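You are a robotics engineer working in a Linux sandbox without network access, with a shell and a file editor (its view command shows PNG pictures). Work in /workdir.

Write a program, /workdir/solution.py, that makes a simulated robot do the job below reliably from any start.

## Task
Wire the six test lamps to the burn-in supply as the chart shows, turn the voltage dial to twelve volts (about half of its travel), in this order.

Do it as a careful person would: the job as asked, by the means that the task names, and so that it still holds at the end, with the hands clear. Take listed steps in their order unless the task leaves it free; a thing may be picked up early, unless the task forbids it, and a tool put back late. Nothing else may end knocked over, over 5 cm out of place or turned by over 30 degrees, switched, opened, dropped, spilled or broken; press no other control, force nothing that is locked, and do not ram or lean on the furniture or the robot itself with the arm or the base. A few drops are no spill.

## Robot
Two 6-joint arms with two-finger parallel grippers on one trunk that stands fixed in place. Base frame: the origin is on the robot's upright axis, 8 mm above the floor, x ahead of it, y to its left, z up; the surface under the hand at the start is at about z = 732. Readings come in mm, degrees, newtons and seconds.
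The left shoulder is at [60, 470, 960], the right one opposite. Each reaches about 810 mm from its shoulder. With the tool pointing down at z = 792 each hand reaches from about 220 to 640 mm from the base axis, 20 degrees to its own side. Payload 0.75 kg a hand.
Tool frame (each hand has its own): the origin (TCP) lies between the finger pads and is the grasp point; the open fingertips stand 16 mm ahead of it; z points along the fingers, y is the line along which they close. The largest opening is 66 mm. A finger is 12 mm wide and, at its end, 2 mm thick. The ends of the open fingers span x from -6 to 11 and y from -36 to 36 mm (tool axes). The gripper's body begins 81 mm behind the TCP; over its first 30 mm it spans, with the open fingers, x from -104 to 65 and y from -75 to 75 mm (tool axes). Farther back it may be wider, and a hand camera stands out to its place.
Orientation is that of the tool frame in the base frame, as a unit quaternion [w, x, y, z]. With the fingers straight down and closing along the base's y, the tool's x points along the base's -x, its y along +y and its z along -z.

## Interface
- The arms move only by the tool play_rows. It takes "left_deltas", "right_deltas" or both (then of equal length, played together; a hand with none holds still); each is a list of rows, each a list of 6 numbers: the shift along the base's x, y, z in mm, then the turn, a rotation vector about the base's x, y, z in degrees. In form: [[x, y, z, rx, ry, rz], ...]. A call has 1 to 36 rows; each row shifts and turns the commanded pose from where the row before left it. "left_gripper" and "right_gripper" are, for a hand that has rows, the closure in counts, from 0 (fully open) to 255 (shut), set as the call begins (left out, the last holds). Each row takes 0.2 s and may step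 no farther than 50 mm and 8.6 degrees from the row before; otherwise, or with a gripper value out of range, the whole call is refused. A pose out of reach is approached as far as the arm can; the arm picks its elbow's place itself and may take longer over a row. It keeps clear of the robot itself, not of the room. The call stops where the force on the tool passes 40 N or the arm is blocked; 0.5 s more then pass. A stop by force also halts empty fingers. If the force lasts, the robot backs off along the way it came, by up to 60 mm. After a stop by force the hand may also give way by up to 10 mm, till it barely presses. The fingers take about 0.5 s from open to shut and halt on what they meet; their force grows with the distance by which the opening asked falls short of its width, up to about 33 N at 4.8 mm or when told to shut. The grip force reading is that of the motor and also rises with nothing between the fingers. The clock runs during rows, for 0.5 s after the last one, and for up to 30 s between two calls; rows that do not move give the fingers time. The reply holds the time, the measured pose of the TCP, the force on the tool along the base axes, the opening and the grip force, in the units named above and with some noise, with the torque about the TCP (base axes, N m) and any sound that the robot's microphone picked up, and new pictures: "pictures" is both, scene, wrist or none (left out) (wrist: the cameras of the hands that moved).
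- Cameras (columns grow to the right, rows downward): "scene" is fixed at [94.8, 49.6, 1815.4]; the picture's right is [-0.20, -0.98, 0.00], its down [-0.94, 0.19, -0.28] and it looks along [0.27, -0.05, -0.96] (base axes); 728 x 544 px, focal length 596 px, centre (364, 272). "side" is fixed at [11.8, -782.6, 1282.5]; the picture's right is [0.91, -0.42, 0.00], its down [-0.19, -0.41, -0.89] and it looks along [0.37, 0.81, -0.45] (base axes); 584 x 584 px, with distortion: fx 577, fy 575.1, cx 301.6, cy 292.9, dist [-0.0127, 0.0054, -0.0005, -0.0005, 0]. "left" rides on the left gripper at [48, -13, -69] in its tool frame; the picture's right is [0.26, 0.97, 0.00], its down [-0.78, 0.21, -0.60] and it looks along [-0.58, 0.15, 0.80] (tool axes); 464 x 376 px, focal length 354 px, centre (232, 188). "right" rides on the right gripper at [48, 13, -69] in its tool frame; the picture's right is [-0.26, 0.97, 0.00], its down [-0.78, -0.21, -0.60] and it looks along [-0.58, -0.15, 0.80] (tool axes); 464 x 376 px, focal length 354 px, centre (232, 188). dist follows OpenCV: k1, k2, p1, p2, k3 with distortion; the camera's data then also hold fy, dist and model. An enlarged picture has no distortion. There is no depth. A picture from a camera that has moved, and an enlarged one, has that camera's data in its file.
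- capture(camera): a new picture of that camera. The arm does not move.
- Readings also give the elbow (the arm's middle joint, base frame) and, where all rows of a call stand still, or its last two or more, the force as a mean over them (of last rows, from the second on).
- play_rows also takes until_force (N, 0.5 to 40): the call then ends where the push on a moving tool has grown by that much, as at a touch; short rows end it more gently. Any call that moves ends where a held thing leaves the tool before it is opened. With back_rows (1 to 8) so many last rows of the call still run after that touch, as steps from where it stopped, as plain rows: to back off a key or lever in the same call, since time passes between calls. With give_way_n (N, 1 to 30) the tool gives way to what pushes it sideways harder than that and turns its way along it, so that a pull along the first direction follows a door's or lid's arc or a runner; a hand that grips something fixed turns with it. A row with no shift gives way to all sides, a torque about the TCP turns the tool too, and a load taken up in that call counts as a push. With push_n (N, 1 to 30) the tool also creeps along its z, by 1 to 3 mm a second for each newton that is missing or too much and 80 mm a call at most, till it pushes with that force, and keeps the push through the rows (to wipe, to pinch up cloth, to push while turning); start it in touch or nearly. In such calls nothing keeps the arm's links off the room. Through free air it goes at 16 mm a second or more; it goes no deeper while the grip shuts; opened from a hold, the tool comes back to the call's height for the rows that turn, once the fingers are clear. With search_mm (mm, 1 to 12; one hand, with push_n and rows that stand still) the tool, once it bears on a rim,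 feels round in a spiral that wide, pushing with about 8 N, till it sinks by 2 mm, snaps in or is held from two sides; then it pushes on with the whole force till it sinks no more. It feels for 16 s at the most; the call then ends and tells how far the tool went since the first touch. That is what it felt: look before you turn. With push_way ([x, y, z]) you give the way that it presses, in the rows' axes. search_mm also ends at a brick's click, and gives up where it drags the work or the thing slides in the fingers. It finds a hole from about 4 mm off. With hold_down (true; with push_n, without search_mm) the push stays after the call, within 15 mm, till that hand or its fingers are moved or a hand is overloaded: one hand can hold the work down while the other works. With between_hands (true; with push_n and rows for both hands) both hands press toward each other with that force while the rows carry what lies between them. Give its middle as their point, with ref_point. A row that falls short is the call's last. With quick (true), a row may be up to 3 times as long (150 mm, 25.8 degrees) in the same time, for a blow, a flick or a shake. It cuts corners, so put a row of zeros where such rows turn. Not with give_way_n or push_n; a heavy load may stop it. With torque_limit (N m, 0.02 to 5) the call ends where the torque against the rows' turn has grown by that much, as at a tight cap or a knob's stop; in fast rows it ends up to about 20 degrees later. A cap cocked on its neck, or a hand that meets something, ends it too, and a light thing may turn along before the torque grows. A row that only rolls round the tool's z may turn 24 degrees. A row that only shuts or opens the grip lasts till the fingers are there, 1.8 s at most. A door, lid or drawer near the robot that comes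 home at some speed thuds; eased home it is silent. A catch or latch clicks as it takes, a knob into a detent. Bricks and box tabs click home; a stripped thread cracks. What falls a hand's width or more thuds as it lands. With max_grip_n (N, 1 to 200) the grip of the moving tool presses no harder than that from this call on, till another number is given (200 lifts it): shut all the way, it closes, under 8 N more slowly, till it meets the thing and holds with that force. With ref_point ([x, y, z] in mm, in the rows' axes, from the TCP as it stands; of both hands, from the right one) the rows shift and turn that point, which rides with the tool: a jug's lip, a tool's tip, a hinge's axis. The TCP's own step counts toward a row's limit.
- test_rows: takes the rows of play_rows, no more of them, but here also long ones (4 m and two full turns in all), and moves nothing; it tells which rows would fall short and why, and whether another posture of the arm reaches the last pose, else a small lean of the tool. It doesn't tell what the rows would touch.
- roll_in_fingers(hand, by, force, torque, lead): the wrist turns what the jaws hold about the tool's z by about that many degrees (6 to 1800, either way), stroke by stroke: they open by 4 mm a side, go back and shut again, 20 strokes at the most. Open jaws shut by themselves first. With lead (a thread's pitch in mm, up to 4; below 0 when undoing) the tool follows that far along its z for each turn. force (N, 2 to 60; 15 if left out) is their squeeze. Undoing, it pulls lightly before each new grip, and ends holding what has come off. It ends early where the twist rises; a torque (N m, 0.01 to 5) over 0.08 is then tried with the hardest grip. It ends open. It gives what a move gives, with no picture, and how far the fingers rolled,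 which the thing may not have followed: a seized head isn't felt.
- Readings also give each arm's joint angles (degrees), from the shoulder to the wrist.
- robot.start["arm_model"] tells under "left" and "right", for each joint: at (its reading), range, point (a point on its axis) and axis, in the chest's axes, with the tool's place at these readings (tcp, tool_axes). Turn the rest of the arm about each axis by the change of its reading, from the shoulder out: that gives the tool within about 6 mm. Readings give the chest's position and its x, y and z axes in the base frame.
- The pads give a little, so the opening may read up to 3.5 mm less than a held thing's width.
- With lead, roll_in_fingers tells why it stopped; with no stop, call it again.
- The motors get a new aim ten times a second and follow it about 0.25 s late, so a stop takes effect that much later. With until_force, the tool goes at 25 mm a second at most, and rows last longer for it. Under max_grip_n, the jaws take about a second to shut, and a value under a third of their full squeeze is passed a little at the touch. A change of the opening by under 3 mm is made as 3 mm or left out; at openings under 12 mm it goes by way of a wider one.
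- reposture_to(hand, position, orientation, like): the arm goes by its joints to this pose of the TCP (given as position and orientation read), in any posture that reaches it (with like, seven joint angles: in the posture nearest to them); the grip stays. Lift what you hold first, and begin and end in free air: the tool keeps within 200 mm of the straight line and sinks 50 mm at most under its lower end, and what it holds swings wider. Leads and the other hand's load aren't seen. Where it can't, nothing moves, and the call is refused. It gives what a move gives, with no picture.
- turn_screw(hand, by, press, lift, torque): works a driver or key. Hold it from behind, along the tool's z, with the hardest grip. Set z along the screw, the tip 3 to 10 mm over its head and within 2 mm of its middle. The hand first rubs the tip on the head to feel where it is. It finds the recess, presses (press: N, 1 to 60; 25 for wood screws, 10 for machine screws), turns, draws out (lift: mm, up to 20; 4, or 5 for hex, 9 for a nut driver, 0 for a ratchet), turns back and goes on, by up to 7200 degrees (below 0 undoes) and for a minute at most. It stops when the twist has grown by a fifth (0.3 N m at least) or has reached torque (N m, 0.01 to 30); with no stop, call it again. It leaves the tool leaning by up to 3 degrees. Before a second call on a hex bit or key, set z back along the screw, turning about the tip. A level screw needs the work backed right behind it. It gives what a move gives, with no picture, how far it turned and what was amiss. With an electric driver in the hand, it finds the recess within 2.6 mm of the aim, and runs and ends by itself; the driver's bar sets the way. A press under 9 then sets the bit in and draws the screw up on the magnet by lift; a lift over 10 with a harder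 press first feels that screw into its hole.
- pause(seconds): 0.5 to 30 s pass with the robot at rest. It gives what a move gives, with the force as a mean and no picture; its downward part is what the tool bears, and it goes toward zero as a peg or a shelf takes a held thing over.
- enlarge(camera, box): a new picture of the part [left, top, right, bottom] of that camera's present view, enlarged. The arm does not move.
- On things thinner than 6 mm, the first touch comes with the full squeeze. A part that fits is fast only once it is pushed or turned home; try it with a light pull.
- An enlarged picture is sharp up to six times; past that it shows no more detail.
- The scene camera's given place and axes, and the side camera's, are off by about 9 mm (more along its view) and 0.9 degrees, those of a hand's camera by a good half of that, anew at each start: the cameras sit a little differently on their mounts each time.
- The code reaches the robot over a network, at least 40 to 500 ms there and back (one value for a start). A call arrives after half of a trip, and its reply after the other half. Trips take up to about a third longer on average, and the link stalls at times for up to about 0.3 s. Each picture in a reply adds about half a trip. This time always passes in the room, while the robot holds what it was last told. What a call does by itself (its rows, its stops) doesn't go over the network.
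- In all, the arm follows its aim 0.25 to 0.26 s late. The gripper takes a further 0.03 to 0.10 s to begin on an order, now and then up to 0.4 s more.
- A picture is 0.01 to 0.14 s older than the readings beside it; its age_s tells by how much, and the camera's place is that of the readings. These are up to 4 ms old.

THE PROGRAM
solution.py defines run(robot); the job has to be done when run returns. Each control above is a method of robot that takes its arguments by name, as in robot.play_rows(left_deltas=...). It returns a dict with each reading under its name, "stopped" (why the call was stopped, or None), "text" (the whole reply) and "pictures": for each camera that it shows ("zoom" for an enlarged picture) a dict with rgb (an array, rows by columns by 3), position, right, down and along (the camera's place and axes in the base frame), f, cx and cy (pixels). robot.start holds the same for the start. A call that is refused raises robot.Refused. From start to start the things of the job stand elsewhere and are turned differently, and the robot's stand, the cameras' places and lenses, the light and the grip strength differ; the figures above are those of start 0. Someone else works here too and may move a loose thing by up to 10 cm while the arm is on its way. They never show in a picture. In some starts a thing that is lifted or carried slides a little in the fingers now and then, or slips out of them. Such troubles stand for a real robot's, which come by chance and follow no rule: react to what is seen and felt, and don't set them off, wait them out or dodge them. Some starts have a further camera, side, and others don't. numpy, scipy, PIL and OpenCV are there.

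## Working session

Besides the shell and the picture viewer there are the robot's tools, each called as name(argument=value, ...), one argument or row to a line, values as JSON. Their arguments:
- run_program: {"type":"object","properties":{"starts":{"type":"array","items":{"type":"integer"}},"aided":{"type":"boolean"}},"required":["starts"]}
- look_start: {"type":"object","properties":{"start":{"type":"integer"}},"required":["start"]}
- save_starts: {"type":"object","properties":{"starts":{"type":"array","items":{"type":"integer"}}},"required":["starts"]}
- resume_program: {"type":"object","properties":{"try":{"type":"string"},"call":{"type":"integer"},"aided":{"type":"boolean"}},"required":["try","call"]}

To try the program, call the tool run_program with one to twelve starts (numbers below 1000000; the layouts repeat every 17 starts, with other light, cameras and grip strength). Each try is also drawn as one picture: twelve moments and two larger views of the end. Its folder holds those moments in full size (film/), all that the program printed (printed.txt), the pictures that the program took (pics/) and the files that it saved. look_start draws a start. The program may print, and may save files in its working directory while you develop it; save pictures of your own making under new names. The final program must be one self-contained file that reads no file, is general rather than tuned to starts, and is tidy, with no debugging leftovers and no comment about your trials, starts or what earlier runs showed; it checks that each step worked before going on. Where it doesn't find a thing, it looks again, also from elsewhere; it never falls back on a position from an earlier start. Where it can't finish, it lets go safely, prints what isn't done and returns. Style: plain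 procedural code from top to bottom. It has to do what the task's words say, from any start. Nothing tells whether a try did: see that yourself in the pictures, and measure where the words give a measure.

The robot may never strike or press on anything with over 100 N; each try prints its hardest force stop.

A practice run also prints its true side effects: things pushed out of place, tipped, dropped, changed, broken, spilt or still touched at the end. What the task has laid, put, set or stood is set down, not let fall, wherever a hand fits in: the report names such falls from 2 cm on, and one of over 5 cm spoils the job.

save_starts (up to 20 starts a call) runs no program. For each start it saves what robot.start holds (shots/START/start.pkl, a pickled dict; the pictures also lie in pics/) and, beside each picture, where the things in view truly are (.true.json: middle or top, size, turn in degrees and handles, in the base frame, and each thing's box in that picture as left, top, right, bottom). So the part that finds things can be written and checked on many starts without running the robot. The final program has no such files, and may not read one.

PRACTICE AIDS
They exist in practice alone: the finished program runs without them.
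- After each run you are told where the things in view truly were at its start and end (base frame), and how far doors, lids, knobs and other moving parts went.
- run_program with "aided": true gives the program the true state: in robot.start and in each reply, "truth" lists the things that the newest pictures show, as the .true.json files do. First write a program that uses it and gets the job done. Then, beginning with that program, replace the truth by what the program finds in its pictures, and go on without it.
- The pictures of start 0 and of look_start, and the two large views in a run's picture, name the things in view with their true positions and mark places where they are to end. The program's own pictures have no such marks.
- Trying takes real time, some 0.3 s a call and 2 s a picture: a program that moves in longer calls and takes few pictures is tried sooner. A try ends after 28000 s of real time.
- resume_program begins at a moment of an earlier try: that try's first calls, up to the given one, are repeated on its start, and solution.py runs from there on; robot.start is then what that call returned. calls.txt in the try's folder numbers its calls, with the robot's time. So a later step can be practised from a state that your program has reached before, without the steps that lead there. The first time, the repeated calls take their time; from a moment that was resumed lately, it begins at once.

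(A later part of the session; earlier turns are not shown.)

View /workdir/v/p0.png

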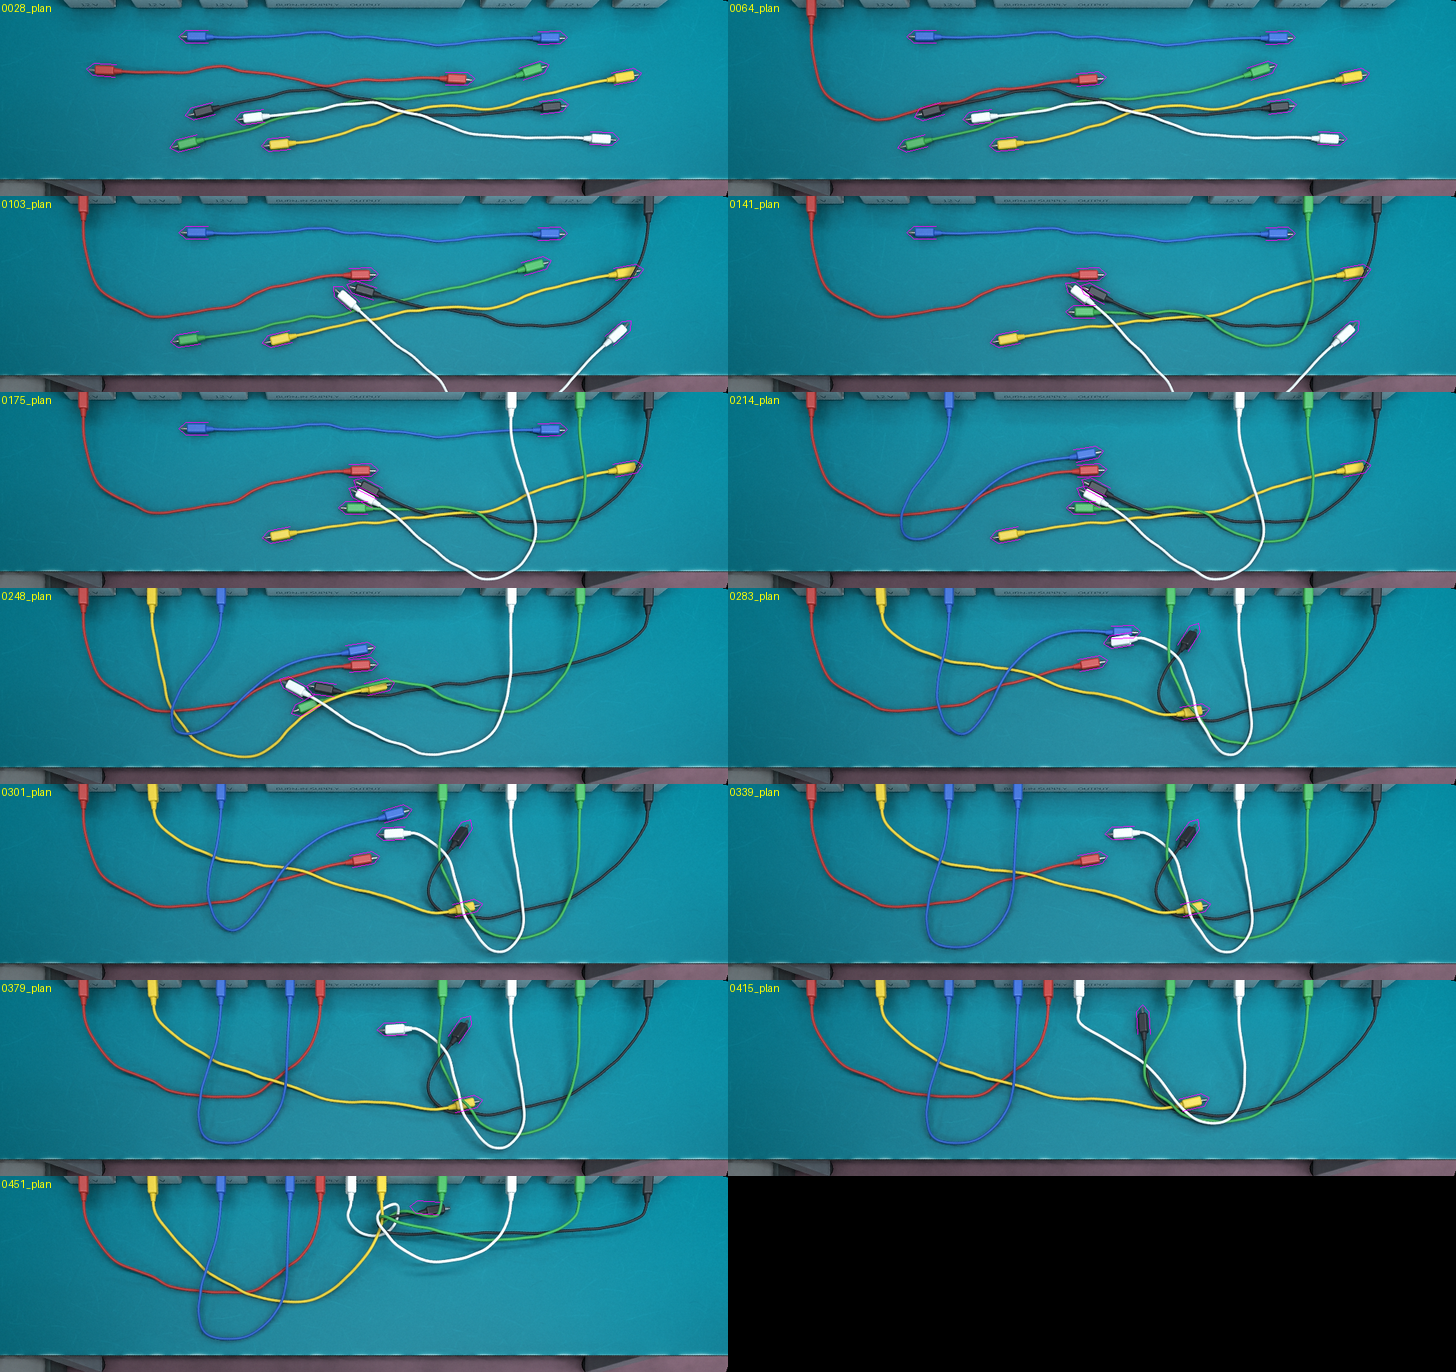

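View /workdir/v/p1.png

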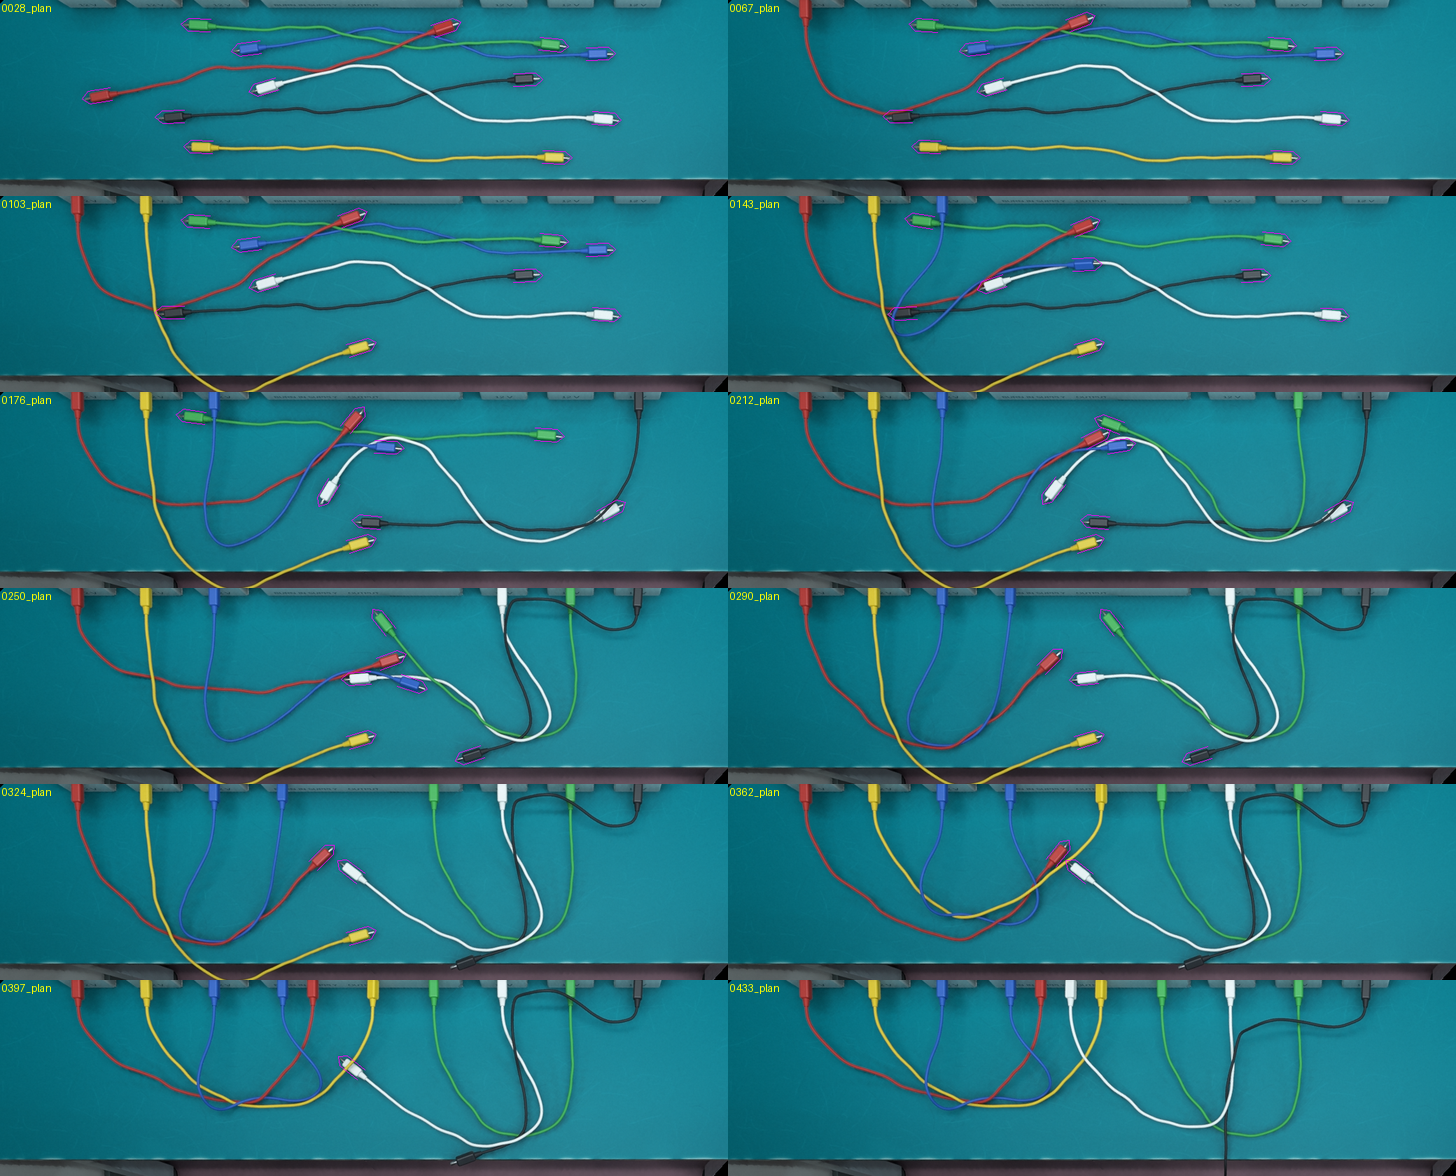

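```bash
cd /workdir && ls && wc -l src/*.py && cat src/a_base.py src/b_arm.py
```

```text
__pycache__
build.py
cal.pkl
cal2.pkl
common.py
dev.py
dm.py
e.py
ed.py
empty.py
hooks.py
jobs.pkl
kin.py
lib.py
mont.py
notes.py
pf.py
pics
pins.py
pins2.py
pl.py
runs
servo.py
shots
sm.py
solution.py
src
src_012
src_015
start0
t1.py
t10.py
t2.py
t3.py
t4.py
t5.py
t6.py
t7.py
t8.py
t9.py
tiles.pkl
tr.py
v
vis.py
x1.py
x2.py
x3.py
x4.py
  155 src/a_base.py
  203 src/b_arm.py
  217 src/c_rig.py
  132 src/d_plug.py
   90 src/e_start.py
  241 src/f_plan.py
  346 src/g_skill.py
   72 src/h_dial.py
    7 src/z_run.py
 1463 total
"""Wires the six test lamps to the burn-in supply, then sets its dial to twelve volts.

Lengths are in mm and poses are 4x4 matrices. Places are in the bench frame unless said
otherwise: its origin lies on the bench under the middle of the supply's front face, x points
into that face, y to the left and z up. A plug's own frame has its origin in the middle of its
body and x along its pin.
"""
from types import SimpleNamespace

import cv2
import numpy as np
from numpy.linalg import inv, norm
from scipy.optimize import least_squares
from scipy.spatial.transform import Rotation
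import sys; sys.path.insert(0, '/workdir'); from hooks import *  #DEV

X, Y, Z = np.eye(3)

# The wiring chart: each lead's colour, with its lamp holder and its socket on the supply.
CHART = {"red": "A2", "yellow": "B4", "blue": "C1", "white": "D3", "green": "E6", "black": "F5"}

# The rig: the supply and the lamp holders are screwed down in one row.
SOCKET_Y = {"A": 390., "B": 295., "C": 200., "D": -200., "E": -295., "F": -390.,
            "1": 105., "2": 63., "3": 21., "4": -21., "5": -63., "6": -105.}
SOCKET_Z, SOCKET_RADIUS = 45., 3.3
FACE_FOOT, BAND_FOOT, BAND_TOP, BOX_TOP = 5.1, 58.1, 85.45, 87.
FACES = [(0., 138.4)] + [(SOCKET_Y[name], 31.4) for name in "ABCDEF"]
BENCH_FRONT, USUAL_HEIGHT = -245., 738.

# A plug, measured from the middle of its body.
PLUG_HALF = np.array([14., 6.5, 6.5])
PIN_END = 24.
# A pin that has got this far past the front of a box is in the bore of its socket.
BORE_DEPTH = 4.

# The tool's frame is taken between the ends of the fingers; this is their place from the TCP.
FINGERTIPS = np.array([3.5, 0., 16.5])
STILL = [0.] * 6


# ---------------------------------------------------------------- geometry

def unit(vectors):
    return vectors / np.maximum(norm(vectors, axis=-1, keepdims=True), 1e-9)


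def grid(*axes):
    """Every combination of the axes' values, one to a row."""
    return np.stack(np.meshgrid(*axes, indexing="ij"), -1).reshape(-1, len(axes)).astype(float)


def spin(axis, angle):
    """Rotation matrices about the coordinate axis with this index."""
    i, j = (axis + 1) % 3, (axis + 2) % 3
    matrix = np.zeros(np.shape(angle) + (3, 3))
    matrix[..., axis, axis] = 1
    matrix[..., i, i] = matrix[..., j, j] = np.cos(angle)
    matrix[..., j, i], matrix[..., i, j] = np.sin(angle), -np.sin(angle)
    return matrix


def turn(vector):
    return Rotation.from_rotvec(vector).as_matrix()


def turn_between(first, second):
    """The rotation vector that takes the first pose's axes to the second's."""
    return Rotation.from_matrix(second[..., :3, :3] @ first[..., :3, :3].swapaxes(-1, -2)).as_rotvec()


def frame(position=(0, 0, 0), rotation=np.eye(3)):
    pose = np.zeros(np.broadcast_shapes(np.shape(position)[:-1], np.shape(rotation)[:-2]) + (4, 4))
    pose[..., :3, :3], pose[..., :3, 3], pose[..., 3, 3] = rotation, position, 1
    return pose


def place(pose):
    return pose[..., :3, 3]


def shifted(pose, shift):
    return frame(shift) @ pose


def transform(pose, points):
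    return np.asarray(points, float) @ pose[..., :3, :3].swapaxes(-1, -2) + pose[..., None, :3, 3]


def difference(first, second):
    """Shift and rotation vector from the first pose to the second."""
    return np.concatenate([place(second) - place(first), turn_between(first, second)], -1)


def heading(pose):
    return np.arctan2(pose[..., 1, 0], pose[..., 0, 0])


def attitude(yaw, tilt, roll=0.):
    """Tool axes: fingers down, tilted forward, rolled sideways, then turned (degrees)."""
    return spin(2, np.radians(yaw)) @ spin(0, np.radians(roll)) @ spin(1, np.radians(180 - tilt))


# ---------------------------------------------------------------- pictures

def reported_pose(picture):
    axes = np.transpose([picture["right"], picture["down"], picture["along"]])
    return frame(picture["position"], Rotation.from_matrix(axes).as_matrix())


def make_view(picture, pose):
    """A picture with its camera's pose; `clear` marks the pixels that the robot does not cover."""
    rgb = np.ascontiguousarray(picture["rgb"], np.uint8)
    return SimpleNamespace(rgb=rgb, pose=pose, focal=picture["f"], clear=np.ones(rgb.shape[:2], np.float32),
                           centre=np.array([picture["cx"], picture["cy"]]) - .5)


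def reposed(view, pose):
    return SimpleNamespace(**{**vars(view), "pose": pose})


def project(view, points):
    local = (np.asarray(points, float) - place(view.pose)) @ view.pose[:3, :3]
    return local[..., :2] / np.maximum(local[..., 2:], 1.) * view.focal + view.centre


def sample(image, pixels):
    """The image's values at these pixels; zero outside it."""
    count = pixels.size // 2
    table = np.zeros((count // 1024 + 1, 1024, 2), np.float32)
    table.reshape(-1, 2)[:count] = pixels.reshape(-1, 2)
    values = cv2.remap(image, table, None, cv2.INTER_LINEAR, borderMode=cv2.BORDER_CONSTANT)
    return values.reshape((-1,) + image.shape[2:])[:count].reshape(pixels.shape[:-1] + image.shape[2:])


def hide(view, points):
    """Marks what a convex thing with these corners covers."""
    cv2.fillConvexPoly(view.clear, cv2.convexHull(project(view, points).astype(np.int32)), 0)


def blurred(image, sigma):
    return cv2.GaussianBlur(image.astype(np.float32), (0, 0), sigma)


def ramp(values, zero, one):
    return np.clip((values - zero) / (one - zero), 0, 1)


def enlarge(job, camera, view, points):
    """An enlarged view of these points, from a camera that has not moved since it took the view."""
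    pixels, size = project(view, points), np.array(view.rgb.shape[1::-1])
    low = np.clip(pixels.min(0), 0, size - 40)
    high = np.clip(pixels.max(0), low + 40, size)
    reply = job.robot.enlarge(camera=camera, box=[int(edge) for edge in (*low, *high)])
    return make_view(reply["pictures"]["zoom"], view.pose)


# ---------------------------------------------------------------- arms

# How far each joint's aim has to lead it before friction lets it go.
DEAD_BAND = np.radians([.15, 1.05, .33, .1, .15, .15])
# Give of each joint under load, in radians for a N mm.
GIVE = np.radians(1e-3) / np.array([2.4, 7.7, 6.1, 3., 4.2, 2.])
# Spread of an arm's unknowns: joint offsets, sag of four joints, shift and turn of its camera.
ERROR_SPREAD = np.array([.02] * 3 + [.06] * 3 + [.03] * 4 + [6.] * 3 + [.01] * 3)


def read_pose(reply, name):
    w, x, y, z = reply[name + "_orientation"]
    return frame(reply[name + "_position"], Rotation.from_quat([x, y, z, w]).as_matrix())


def make_arm(start, name, side):
    model = start["arm_model"][name]
    chain = np.array([model["point"][1], model["point"][3], model["point"][5], model["tcp"]])
    tool = read_pose(start, name) @ frame(FINGERTIPS)
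    arm = SimpleNamespace(name=name, side=side, shoulder=chain[0] + start["chest position"],
                          links=norm(np.diff(chain, axis=0), axis=1), lead=np.zeros(6),
                          error=np.zeros(len(ERROR_SPREAD)), sightings=[], finger_fit=None,
                          mount=inv(tool) @ reported_pose(start["pictures"][name]))
    read_arm(arm, start)
    return arm


def read_arm(arm, reply):
    arm.joints = inverse_kinematics(arm, read_pose(reply, arm.name))
    arm.width = reply[arm.name + "_width"]
    arm.force = np.array(reply.get(arm.name + "_mean force", reply[arm.name + "_wrist_force"]))


def kinematics(arm, joints):
    """The TCP's pose in the base frame."""
    waist, shoulder, elbow, roll, pitch, twist = np.moveaxis(joints, -1, 0)
    upper = spin(2, waist) @ spin(1, shoulder)
    fore = upper @ spin(1, elbow)
    hand = fore @ spin(2, roll) @ spin(1, pitch) @ spin(2, twist)
    reach = sum(length * link[..., 2] for length, link in zip(arm.links, (upper, fore, hand)))
    return frame(arm.shoulder + reach, hand)


def inverse_kinematics(arm, pose):
    """The joints for a pose in the base frame; the elbow is straight if it is out of reach."""
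    upper, fore, hand = arm.links
    x, y, z = np.moveaxis(place(pose) - hand * pose[..., :3, 2] - arm.shoulder, -1, 0)
    waist = np.arctan2(y, x)
    elbow = np.arccos(np.clip((x * x + y * y + z * z - upper ** 2 - fore ** 2) / (2 * upper * fore), -1, 1))
    shoulder = np.arctan2(np.hypot(x, y), z) - np.arctan2(fore * np.sin(elbow), upper + fore * np.cos(elbow))
    wrist = spin(1, -shoulder - elbow) @ spin(2, -waist) @ pose[..., :3, :3]
    return np.stack([waist, shoulder, elbow, np.arctan2(wrist[..., 1, 2], wrist[..., 0, 2]),
                     np.arccos(np.clip(wrist[..., 2, 2], -1, 1)),
                     np.arctan2(wrist[..., 2, 1], -wrist[..., 2, 0])], -1)


def joint_errors(arm, joints):
    """How far the joints truly stand from their readings: an offset, and sag under the arm's weight."""
    nudged = joints[..., None, :] + np.eye(6) * 1e-4
    lever = (kinematics(arm, nudged)[..., 2, 3] - kinematics(arm, joints)[..., None, 2, 3]) / 1e-4
    return arm.error[:6] + np.r_[0, arm.error[6:10], 0] * lever / 500


def bench_pose(job):
    return frame(job.bench[:3], spin(2, job.bench[3]))


def tool_pose(job, arm, joints=None):
    """Where the tool truly is at these readings, or at the present ones."""
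    joints = arm.joints if joints is None else joints
    return inv(bench_pose(job)) @ kinematics(arm, joints + joint_errors(arm, joints)) @ frame(FINGERTIPS)


def joints_for(job, arm, pose):
    """The readings at which the tool truly has this pose."""
    true = inverse_kinematics(arm, bench_pose(job) @ pose @ frame(-FINGERTIPS))
    return true - joint_errors(arm, true - joint_errors(arm, true))


def comfort(joints):
    """Degrees left before a joint's end, a straight elbow or a straight wrist."""
    low, high = [-160, -80, 20, -160, 14, -168], [160, 78, 160, 160, 120, 168]
    return np.minimum(np.degrees(joints) - low, high - np.degrees(joints)).min(-1)


def camera_mount(arm):
    return frame(place(arm.mount) + arm.error[10:13], turn(arm.error[13:]) @ arm.mount[:3, :3])


def closure(opening):
    """The gripper's counts for an opening."""
    return int(np.clip(round(255 * (1 - opening / 66)), 0, 255))


def route(arm, start, end, step):
    """Joints along a straight line of the tool, with the wrist turning evenly."""
    first, last = kinematics(arm, start), kinematics(arm, end)
    count = int(max(norm(place(last) - place(first)) / step, norm(turn_between(first, last)) / .11,
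                    np.abs(end - start).max() / .16)) + 1
    poses = kinematics(arm, np.linspace(start, end, count + 1))
    poses[:, :3, 3] = np.linspace(place(first), place(last), count + 1)
    return list(inverse_kinematics(arm, poses[1:]))


def rows_between(arm, first, second, least=1):
    row = difference(kinematics(arm, first), kinematics(arm, second))
    row[3:] = np.degrees(row[3:])
    parts = max(least, int(max(norm(row[:3]) / 48, norm(row[3:]) / 8.3)) + 1)
    return [(row / parts).tolist()] * parts


def rows_along(arm, path):
    """Rows that take the joints along the path, each joint led by its dead band; and the last lead."""
    rows, joints, lead = [], arm.joints, arm.lead
    for following in path:
        aim = joints + lead
        change = following - joints
        turning = (np.abs(change) > 4e-4) & (np.sign(change) * lead < DEAD_BAND - .002)
        joints, lead = following, np.where(turning, np.sign(change) * DEAD_BAND, lead)
        rows += rows_between(arm, aim, joints + lead)
    return rows, lead


def remaining_lead(arm, path, lead):
    """The lead after a path: a joint that has followed its aim has stopped near the edge of its dead band."""
    lag = path[-1] + lead - arm.joints
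    moved = np.maximum(np.abs(arm.joints - path[0]), np.ptp(path, axis=0) - .03)
    slid = ramp(moved, .001, .003) * ramp(moved, -.03, .015)
    return np.clip(lag + slid * (lead - lag), -DEAD_BAND - .001, DEAD_BAND + .001)


def send(job, rows, **options):
    """Plays rows, given by the arms' names, and takes the readings; tells why it stopped, if it did."""
    job.reply = job.robot.play_rows(**{name + "_deltas": deltas for name, deltas in rows.items()}, **options)
    job.sounds += job.reply.get("heard") or ""
    for arm in job.arms:
        read_arm(arm, job.reply)
    return job.reply["stopped"]


def play(job, paths, **options):
    """Plays joint paths, given as (arm, path) pairs, together; tells why it stopped, if it did."""
    plans = [(arm, [arm.joints, *path], *rows_along(arm, path)) for arm, path in paths]
    count = max(len(rows) for _, _, rows, _ in plans) + 2
    for first in range(0, count, 36):
        part = {arm.name: (rows + [STILL] * count)[first:min(first + 36, count)] for arm, _, rows, _ in plans}
        stopped = send(job, part, **options)
        if stopped:
            break
    for arm, path, _, lead in plans:
        arm.lead = np.zeros(6) if stopped else remaining_lead(arm, path, lead)
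    return stopped


def nudge(job, arm, *changes):
    """Shifts the joints' aim by each change in turn, whether or not they follow; tells why it stopped, if it did."""
    aims = np.cumsum([arm.joints + arm.lead, *changes], 0)
    rows = [row for first, second in zip(aims, aims[1:]) for row in rows_between(arm, first, second)]
    stopped = send(job, {arm.name: rows + [STILL]})
    arm.lead = np.zeros(6) if stopped else aims[-1] - arm.joints
    return stopped


def set_opening(job, arm, opening):
    send(job, {arm.name: [STILL] * 4}, **{arm.name + "_gripper": closure(opening)})


def path_through(job, arm, poses, step=40.):
    path = [arm.joints]
    for pose in poses:
        path += route(arm, path[-1], joints_for(job, arm, pose), step)
    return path[1:]


def move(job, arm, *poses, step=40., opening=None, **options):
    """Takes the tool through these poses."""
    if opening is not None:
        options[arm.name + "_gripper"] = closure(opening)
    return play(job, [(arm, path_through(job, arm, poses, step))], **options)


def jacobian(job, arm, offset):
    """How a frame that rides with the tool shifts and turns with each joint."""
    nudged = tool_pose(job, arm, arm.joints + np.eye(6) * 1e-4)
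    return difference(tool_pose(job, arm) @ offset, nudged @ offset).T / 1e-4


def joint_steps(slopes, wishes, shoulder=True):
    """Joint changes for small shifts and turns, shifts first; without the stiff shoulder they are finer."""
    weights = np.array([1, 1, 1, 25, 25, 25])
    return (wishes * weights) @ np.linalg.pinv(weights[:, None] * slopes * [1, shoulder, 1, 1, 1, 1]).T


def settle(job, arm, target, offset=np.eye(4), tolerance=.6, tries=3):
    """Corrects what friction has left, for a frame that rides with the tool; the shoulder rests if it can."""
    for _ in range(tries):
        miss = difference(tool_pose(job, arm) @ offset, target)
        slopes = jacobian(job, arm, offset)
        change = joint_steps(slopes, miss, abs(joint_steps(slopes, miss)[1]) > .01)
        if norm(miss[:3]) < tolerance or np.abs(change).max() > .3 or play(job, [(arm, [arm.joints + change])]):
            return
```

```bash
cd /workdir && cat src/c_rig.py src/d_plug.py
```

```text
# ---------------------------------------------------------------- fitting edges

# How far all edges of one kind may seem shifted together, as the light plays on their rounding.
EDGE_DOUBT = {"socket": .3, "band foot": .1, "band top": .4, "face foot": .8, "face side": .8,
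              "band side": .6, "top": .6, "finger": .02}


def edge(point, tangent, bright, kind):
    """A bit of an edge: where it is, how it runs, its brighter side, and its kind's number."""
    return [*point, *tangent, *bright, list(EDGE_DOUBT).index(kind)]


def rig_edges(eye):
    """The edges of the rig that show well from this place."""
    edges = []
    foot = FACE_FOOT - ramp(np.arctan2(eye[2] - SOCKET_Z, -eye[0]), .6, .2)
    for middle, half in FACES:
        facing = unit(np.array([0, middle, SOCKET_Z]) - eye)[0] > .12
        for y in middle + np.linspace(3 - half, half - 3, int(half / 2.5)):
            if eye[2] > (115 if facing else 500):
                edges.append(edge((0, y, BAND_TOP), Y, Z + X, "band top"))
            if facing:
                edges += [edge((0, y, BAND_FOOT), Y, -Z, "band foot"), edge((0, y, foot), Y, Z, "face foot")]
        for side in (-1, 1) if facing else ():
            y = middle + side * half
            outward = side * unit(np.array([0, y, SOCKET_Z]) - eye)[1]
            if outward > .05:
                edges += [edge((0, y, z), Z, -side * Y, "face side") for z in range(9, 55, 5)]
            elif outward < -.1:
                edges += [edge((0, y, z), Z, side * Y, "band side") for z in range(61, 84, 3)]
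    for y in SOCKET_Y.values():
        centre = np.array([0, y, SOCKET_Z])
        if unit(centre - eye)[0] > .12:
            for axes in spin(0, np.arange(12) * np.pi / 6):
                edges.append(edge(centre + SOCKET_RADIUS * axes[1], axes[2], axes[1], "socket"))
    if eye[2] > 500:
        edges += [edge((99.5, y, BOX_TOP - .5), Y, -X, "top") for y in range(-130, 131, 8)]
    if eye[2] > 160:
        edges += [edge((x, side * 139.5, BOX_TOP - .5), X, -side * Y, "top")
                  for x in range(6, 95, 4) for side in (-1, 1) if eye[2] > 500 or side * eye[1] < 130]
    return np.array(edges).reshape(-1, 10)


def finger_outline(side, opening):
    """A finger as its own camera sees it: the tip's far and near corner, and the edges that leave them."""
    return (np.array([-5.1, side * opening / 2, 0]), np.array([-.39, side * .11, -1]),
            np.array([5.1, side * (opening / 2 + 1.5), 0]), np.array([.19, side * .46, -1]))


def finger_edges(opening):
    edges = []
    for side in (-1, 1):
        far, far_way, near, near_way = finger_outline(side, opening)
        edges += [edge(far + along * X, X, -side * Y, "finger") for along in np.linspace(1.5, 8.5, 10)]
        for along in np.linspace(2, 22, 14):
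            edges.append(edge(far + along * far_way, far_way, -side * Y, "finger"))
            edges.append(edge(near + along * near_way, near_way, X, "finger"))
    return np.array(edges)


def find_edges(view, image, edges, reach):
    """Looks across each edge for the step in brightness, within this many mm.

    Gives the edges found, their offsets in pixels, and how these grow as the edges shift.
    """
    pixels = project(view, edges[:, :3])
    local = transform(inv(view.pose), edges[:, :3])
    shown = (local[:, 2] > 30) & (sample(view.clear, pixels) > .99)
    edges, pixels, local = edges[shown], pixels[shown], local[shown]
    across = unit(project(view, edges[:, :3] + .1 * edges[:, 3:6]) - pixels)[:, ::-1] * [-1, 1]
    brightward = project(view, edges[:, :3] + .1 * edges[:, 6:9]) - pixels
    across *= np.sign((brightward * across).sum(1, keepdims=True))
    slopes = np.c_[across, -(across * local[:, :2]).sum(1) / local[:, 2]] @ view.pose[:3, :3].T
    slopes *= view.focal / local[:, 2:]
    scale = norm(slopes, axis=1, keepdims=True)
    span = np.maximum(reach * scale, 2.)
    share = np.linspace(-1, 1, int(min(4 * span.max(initial=4), 160)) | 1)
    steps = share * span
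    line = pixels[:, None] + steps[..., None] * across[:, None]
    bright, dark = sample(image, line + across[:, None]), sample(image, line - across[:, None])
    rise = (bright - dark) * (sample(view.clear, line - 2 * across[:, None]) > .99)
    best = (rise / (bright + dark + 40) * (1 - .4 * share ** 2)).argmax(1, keepdims=True)
    weights = np.maximum(rise - .5 * np.take_along_axis(rise, best, 1), 0)
    weights *= np.abs(steps - np.take_along_axis(steps, best, 1)) < 3.5
    offsets = (weights * steps).sum(1) / (weights.sum(1) + 1e-6)
    found, margin = pixels + offsets[:, None] * across, np.clip(1.2 * scale, 2, 6) * across
    bright, dark = sample(image, found + margin), sample(image, found - margin)
    good = (bright > 1.35 * dark + 6) & (bright > 35) & (np.abs(share[best[:, 0]]) < 1)
    return edges[good], offsets[good], slopes[good]


def fit_camera(views, edges, pivot, spread, reaches, channel=0):
    """Moves the camera of these views till the edges lie on their pictures.

    `spread` is how far it may be off, in mm at the pivot and in radians. The result has the pose,
    its covariance as a shift and turn about the pivot, and how many edges agree with it.
    """
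    images = [blurred(view.rgb[..., channel], .8) for view in views]
    doubts = np.array(list(EDGE_DOUBT.values()))
    prior = np.diag(np.r_[np.repeat(spread, 3), doubts] ** -2.)
    pose, total = views[0].pose, np.zeros(len(prior))
    for reach in reaches:
        parts = [find_edges(reposed(view, pose), image, edges, reach) for view, image in zip(views, images)]
        found, offsets, slopes = map(np.concatenate, zip(*parts))
        kinds = np.eye(len(doubts))[found[:, 9].astype(int)] * norm(slopes, axis=1, keepdims=True)
        design = np.c_[-slopes, np.cross(slopes, found[:, :3] - pivot), kinds]
        noise = np.hypot(.3, kinds @ (.08 + .4 * doubts))
        change = np.zeros(len(prior))
        for softness in (6 * reach, 3 * reach, 1.5 * reach, 2.5):
            weights = .25 / (noise * (1 + ((offsets - design @ change) / (noise * softness)) ** 2)) ** 2
            normal = design.T @ (design * weights[:, None]) + prior
            change = np.linalg.solve(normal, design.T @ (weights * offsets) - prior @ total)
        pose = frame(pivot + change[:3], turn(change[3:6])) @ frame(-pivot) @ pose
        pivot = pivot + change[:3]
        total[:6] += change[:6]
    return SimpleNamespace(pose=pose, pivot=pivot, covariance=inv(normal)[:6, :6], found=len(found),
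                           bias=np.where(kinds.any(0), change[6:], np.nan),  #DEV
                           agreeing=int((np.abs(offsets - design @ change) < 2.5 * noise).sum()))


def is_sound(fit):
    return fit.agreeing > max(50, .65 * fit.found)


# ---------------------------------------------------------------- finding the rig

def find_supply(view):
    """The supply's white top with its red switch, in a view in the base frame: score, x, y and turn."""
    xs, ys = np.arange(250, 850, 2.), np.arange(-350, 350, 2.)
    points = grid(xs, ys, [USUAL_HEIGHT + BOX_TOP]).reshape(len(xs), -1, 3)
    plan = sample(view.rgb, project(view, points)).astype(np.float32)
    white = ramp(plan.min(2) / (np.percentile(plan.min(2), 97) + 1), .55, .8)
    red = ramp((plan[..., 0] - plan[..., 1:].max(2)) / (plan[..., 0] + 10), .1, .3)
    patch = grid(range(-70, 71, 2), range(-160, 161, 2), [0]).reshape(71, 161, 3)
    matches = []
    for yaw in np.radians(np.arange(-15, 15.1, 1.5)):
        local = (patch @ spin(2, yaw))[..., :2]
        off_top = (np.abs(local) - [50, 140]).max(2)
        off_switch = (np.abs(local - [-3, 8]) - [10, 7]).max(2)
        score = sum(weight * cv2.filter2D(image, -1, area / area.sum()) for weight, image, area in (
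            (1, white, off_top < 0), (-1, white, np.abs(off_top - 6) < 6),
            (.3, red, off_switch < 0), (-.9, red, np.abs(off_switch - 12) < 8)))
        i, j = np.unravel_index(score.argmax(), score.shape)
        matches.append((score[i, j], xs[i] - 50 * np.cos(yaw), ys[j] - 50 * np.sin(yaw), yaw))
    return max(matches)


def likely_turns(view, count=6):
    """Poses of a hand camera, turned by up to 12 degrees, in which its picture looks most like the rig."""
    rgb = blurred(view.rgb, 1.5)
    light = np.log(rgb[..., 0] + 15)
    mat = ramp(rgb[..., 0] / (rgb[..., 1] + 1), .7, .45) * ramp(rgb[..., 1], 25, 50)
    turns = grid(np.linspace(-.21, .21, 31), np.linspace(-.21, .21, 31), np.linspace(-.18, .18, 7))
    poses = view.pose @ frame(rotation=turn(turns))
    ys = np.concatenate([middle + np.arange(10 - half, half - 5, 14) for middle, half in FACES])

    def along_row(image, x, z, places=ys):
        local = transform(inv(poses), grid([x], places, [z]))
        return sample(image, project(reposed(view, frame()), local))

    band_top, band_foot = along_row(light, 0, 79), along_row(light, 0, 65)
    top = ramp(along_row(light, 8, 91) - band_top, 0, .6) * (band_top > 2.5)
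    face = ramp(along_row(light, 0, 51) - band_foot, 0, .4) * (band_foot > 2.5) * (1 - along_row(mat, 0, 51))
    foot = along_row(mat, -6, -2) * (1 - along_row(mat, 0, 13)) * ramp(along_row(light, 0, 13), 3.9, 4.2)
    score = (top * face + face * foot + top * face * foot + .3 * (top + face + foot)).sum(1)
    gaps = np.outer([-1, 1], [153, 247, 342, 435]).ravel()
    score *= 1 + 1.5 * along_row(mat, 0, 7, gaps).sum(1) / (score.max() + 1e-6)
    best = []
    for _ in range(count):
        best.append(score.argmax())
        score[norm((turns - turns[best[-1]])[:, :2], axis=1) < .035] = -1
    return poses[best]


def hide_fingers(arm, view):
    """Marks an arm's fingers in a view of its own camera."""
    for side in (-1, 1):
        far, far_way, near, near_way = finger_outline(side, arm.width - 1.5)
        hide(reposed(view, camera_mount(arm)), [far, far + 12 * X, far + 70 * far_way, near + 2 * X + 70 * near_way,
                                                far + 70 * far_way + side * 70 * Y])
    return view


def hand_view(job, arm):
    picture = job.robot.capture(camera=arm.name)["pictures"][arm.name]
    return hide_fingers(arm, make_view(picture, tool_pose(job, arm) @ camera_mount(arm)))


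def sighting(fit, joints, slack):
    """A camera fit as an observation for the calibration; `slack` is what the model cannot explain."""
    anchor = inv(fit.pose) @ frame(fit.pivot)
    weights = inv(np.linalg.cholesky(fit.covariance + np.diag(np.repeat(slack, 3) ** 2)))
    return joints, anchor, frame(fit.pivot), weights


def calibrate(job):
    """Finds the bench's pose and the arms' errors that explain all that the hand cameras have seen."""
    seen = [[np.array(column) for column in zip(*arm.sightings)] for arm in job.arms]

    def misfit(unknowns):
        job.bench = job.rough_bench + unknowns[:4] * [20, 20, 12, .03]
        misses = [unknowns]
        for arm, scaled, columns in zip(job.arms, unknowns[4:].reshape(2, -1), seen):
            arm.error = scaled * ERROR_SPREAD
            if arm.finger_fit:
                _, anchor, measured, weights = arm.finger_fit
                misses.append(weights @ difference(camera_mount(arm) @ anchor, measured))
            if columns:
                joints, anchor, measured, weights = columns
                miss = difference(tool_pose(job, arm, joints) @ camera_mount(arm) @ anchor, measured)
                misses.append((weights @ miss[..., None]).ravel())
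        return np.concatenate(misses)

    job.unknowns = least_squares(misfit, job.unknowns, loss="soft_l1", f_scale=2, max_nfev=25, ftol=1e-4).x
    misfit(job.unknowns)


# ---------------------------------------------------------------- seeing plugs

TONES = {"red": (3, -3, 0), "yellow": (2, 2, -4), "green": (0, 5, -5), "blue": (0, -5, 5),
         "white": (3, 0, 0), "black": (0, -2.5, 0)}


def likeness(view, colour):
    """For each pixel, from 0 to 1, how much it looks like a lead of this colour on the teal mat."""
    rgb = blurred(view.rgb, .8)
    mat = (rgb[..., 0] < .55 * rgb[..., 1]) & (np.abs(rgb[..., 2] / (rgb[..., 1] + 1) - 1.1) < .25)
    if mat.mean() > .05:
        rgb[..., 2] *= 1.1 / np.median(rgb[mat][:, 2] / rgb[mat][:, 1])
    red, green, blue = np.moveaxis(rgb / (rgb.max(2, keepdims=True) + 8), 2, 0)
    if colour == "red":
        return ramp(red - np.maximum(1.2 * green, blue), 0, .3)
    if colour == "yellow":
        return ramp(np.minimum(red, green) - blue, .05, .25)
    if colour == "green":
        return ramp(green - np.maximum(1.3 * red, blue), .03, .22)
    if colour == "blue":
        return ramp(blue - np.maximum(red, green), .17, .32)
    mat_light = cv2.blur(rgb[..., 1] * mat, (151, 151)) + .01 * np.median(rgb[..., 1]) + .01
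    light = rgb[..., 1] * (cv2.blur(mat.astype(np.float32), (151, 151)) + .01) / mat_light
    neutral = ramp(np.abs(blue - 1.03 * green), .28, .16) * ramp(red - green, .25, .15)
    if colour == "white":
        return neutral * ramp(red, .4, .65) * ramp(light, .85, 1.1)
    return neutral * np.maximum(ramp(red, .35, .6) * ramp(light, 1.05, .85), ramp(light, .5, .3))


def tone(view, colour):
    """An image in which a plug of this colour stands higher than the mat, the rig and the room."""
    return np.log(blurred(view.rgb, .8) + 25) @ np.float32(TONES[colour])


def plug_outline(eye):
    """Points of a plug's silhouette from this place in its frame, with their outward directions."""
    rounding = 2.5
    corners = grid(*[(-half, half) for half in PLUG_HALF - rounding])
    sideways = unit(np.cross(eye, X))
    axes = np.array([sideways, np.cross(unit(eye), sideways), -unit(eye)])

    def flat(points):
        local = (points - eye) @ axes.T
        return (local[:, :2] / local[:, 2:] * norm(eye)).astype(np.float32)

    hull = corners[cv2.convexHull(flat(corners), returnPoints=False)[:, 0]]
    points, ways = [], []
    for start, end in zip(hull, np.roll(hull, -1, 0)):
        way = unit(np.cross(end - start, start - eye))
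        way *= np.sign(way @ start)
        count = 9 if start[0] != end[0] else 5
        points += list(np.linspace(start, end, count) + rounding * way)
        ways += [way] * count
    points, ways = np.array(points), np.array(ways)
    stubs = flat(grid([-30, -26, -22, -18, 17, 20, 23], [0], [0]))
    free = norm(flat(points + ways)[:, None] - stubs, axis=2).min(1) > 4.2
    points, ways = list(points[free]), list(ways[free])
    for x, side in grid([-17, -19, -21, -23], [-1, 1]):
        point = x * X + side * sideways * np.interp(x, [-24, -14], [3.1, 4.6])
        if cv2.pointPolygonTest(flat(hull), flat(point[None])[0].tolist(), True) < -rounding - 1:
            points.append(point)
            ways.append(side * sideways)
    return np.array(points), np.array(ways)


def outline_match(view, image, poses):
    """For each pose, how well the image falls off across the plug's silhouette (1 at best)."""
    points, ways = plug_outline(place(inv(poses[0]) @ view.pose))
    shown = sample(view.clear, project(view, transform(poses[0], points + ways))) > .99
    offsets = np.array([-1, 1])[:, None] * [.3, .8, 2.]
    probes = points[shown] + offsets[..., None, None] * ways[shown]
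    local = transform(inv(view.pose) @ poses, probes.reshape(-1, 3))
    values = sample(image, local[..., :2] * (view.focal / local[..., 2:]) + view.centre)
    values = values.reshape(len(poses), 2, -1)
    channels = np.atleast_3d(image).shape[2]
    return np.tanh(values[:, 0] - values[:, 1]).clip(-.3).sum(1) / (3 * channels * max(shown.sum(), 12))


def fit_plug(looks, guess, spread, rounds=12):
    """The plug's pose that best fits these (view, image) pairs, and its match in each.

    `spread` is how far the guess may be off along and about the plug's own axes.
    """
    draws = np.random.default_rng(0).standard_normal((rounds, 500, 6))
    draws[:, 0] = 0
    mean, shape = np.zeros(6), np.eye(6)
    for draw in draws:
        trials = mean + draw @ shape.T
        poses = guess @ frame((trials * spread)[:, :3], turn((trials * spread)[:, 3:]))
        matches = np.array([outline_match(view, image, poses) for view, image in looks])
        best = trials[np.argsort(.006 * (trials ** 2).sum(1) - matches.sum(0))[:30]]
        mean, shape = best.mean(0), np.linalg.cholesky(np.cov(best.T) + .15 * shape @ shape.T)
    return poses[0], matches[:, 0]


def plug_template(yaw):
    """Weights for a plan at 2 mm a pixel that favour a plug with this heading."""
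    along, across, _ = (grid(range(-34, 35, 2), range(-34, 35, 2), [0]) @ spin(2, yaw)).T.reshape(3, 35, 35)
    off_body = np.maximum(np.abs(along) - 13, np.abs(across) - 5.5)
    off_boot = np.maximum(np.abs(along + 23) - 9, np.abs(across) - 1.8)
    around = (off_body > 4) & (off_body < 9) & (off_boot > 3)
    pin = (np.abs(along - 25) < 7) & (np.abs(across) < 3)
    return sum(weight * area / area.sum()
               for weight, area in ((1, off_body < 0), (.2, off_boot < 0), (-1, around), (-.2, pin)))


def spot_plugs(view, image):
    """Plugs that lie on the bench, as (match, pose), from a view and its likeness to their colour."""
    xs, ys = np.arange(-310, 60, 2.), np.arange(-680, 680, 2.)
    plan = sample(image * view.clear, project(view, grid(xs, ys, [8]).reshape(len(xs), -1, 3)))
    plan[xs > -3] = 0
    solid = cv2.blur(plan, (5, 5)) - cv2.blur(plan, (25, 25))
    solid *= (xs[:, None] > BENCH_FRONT + 3) & (np.abs(ys) < 615)
    yaws = np.radians(np.arange(0, 360, 10))
    templates, plugs = [plug_template(yaw) for yaw in yaws], []
    for _ in range(6):
        row, column = np.unravel_index(solid.argmax(), solid.shape)
        if solid[row, column] < .5:
            break
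        window = plan[row - 30:row + 31, column - 30:column + 31]
        scores = np.array([cv2.filter2D(window, -1, template)[20:41, 20:41] for template in templates])
        k, i, j = np.unravel_index(scores.argmax(), scores.shape)
        x, y = xs[row + i - 10], ys[column + j - 10]
        solid[row - 8:row + 9, column - 8:column + 9] = 0
        if scores[k, i, j] > .5:
            solid[np.hypot(xs[:, None] - x, ys - y) < 20] = 0
            guess = frame((x, y, PLUG_HALF[2]), spin(2, yaws[k]))
            pose, match = fit_plug([(view, 2 * image)], guess, [2, 1.5, 0, 0, 0, .1], rounds=5)
            plugs.append(((match[0] + scores[k, i, j]) / 2, pose))
    return plugs
```

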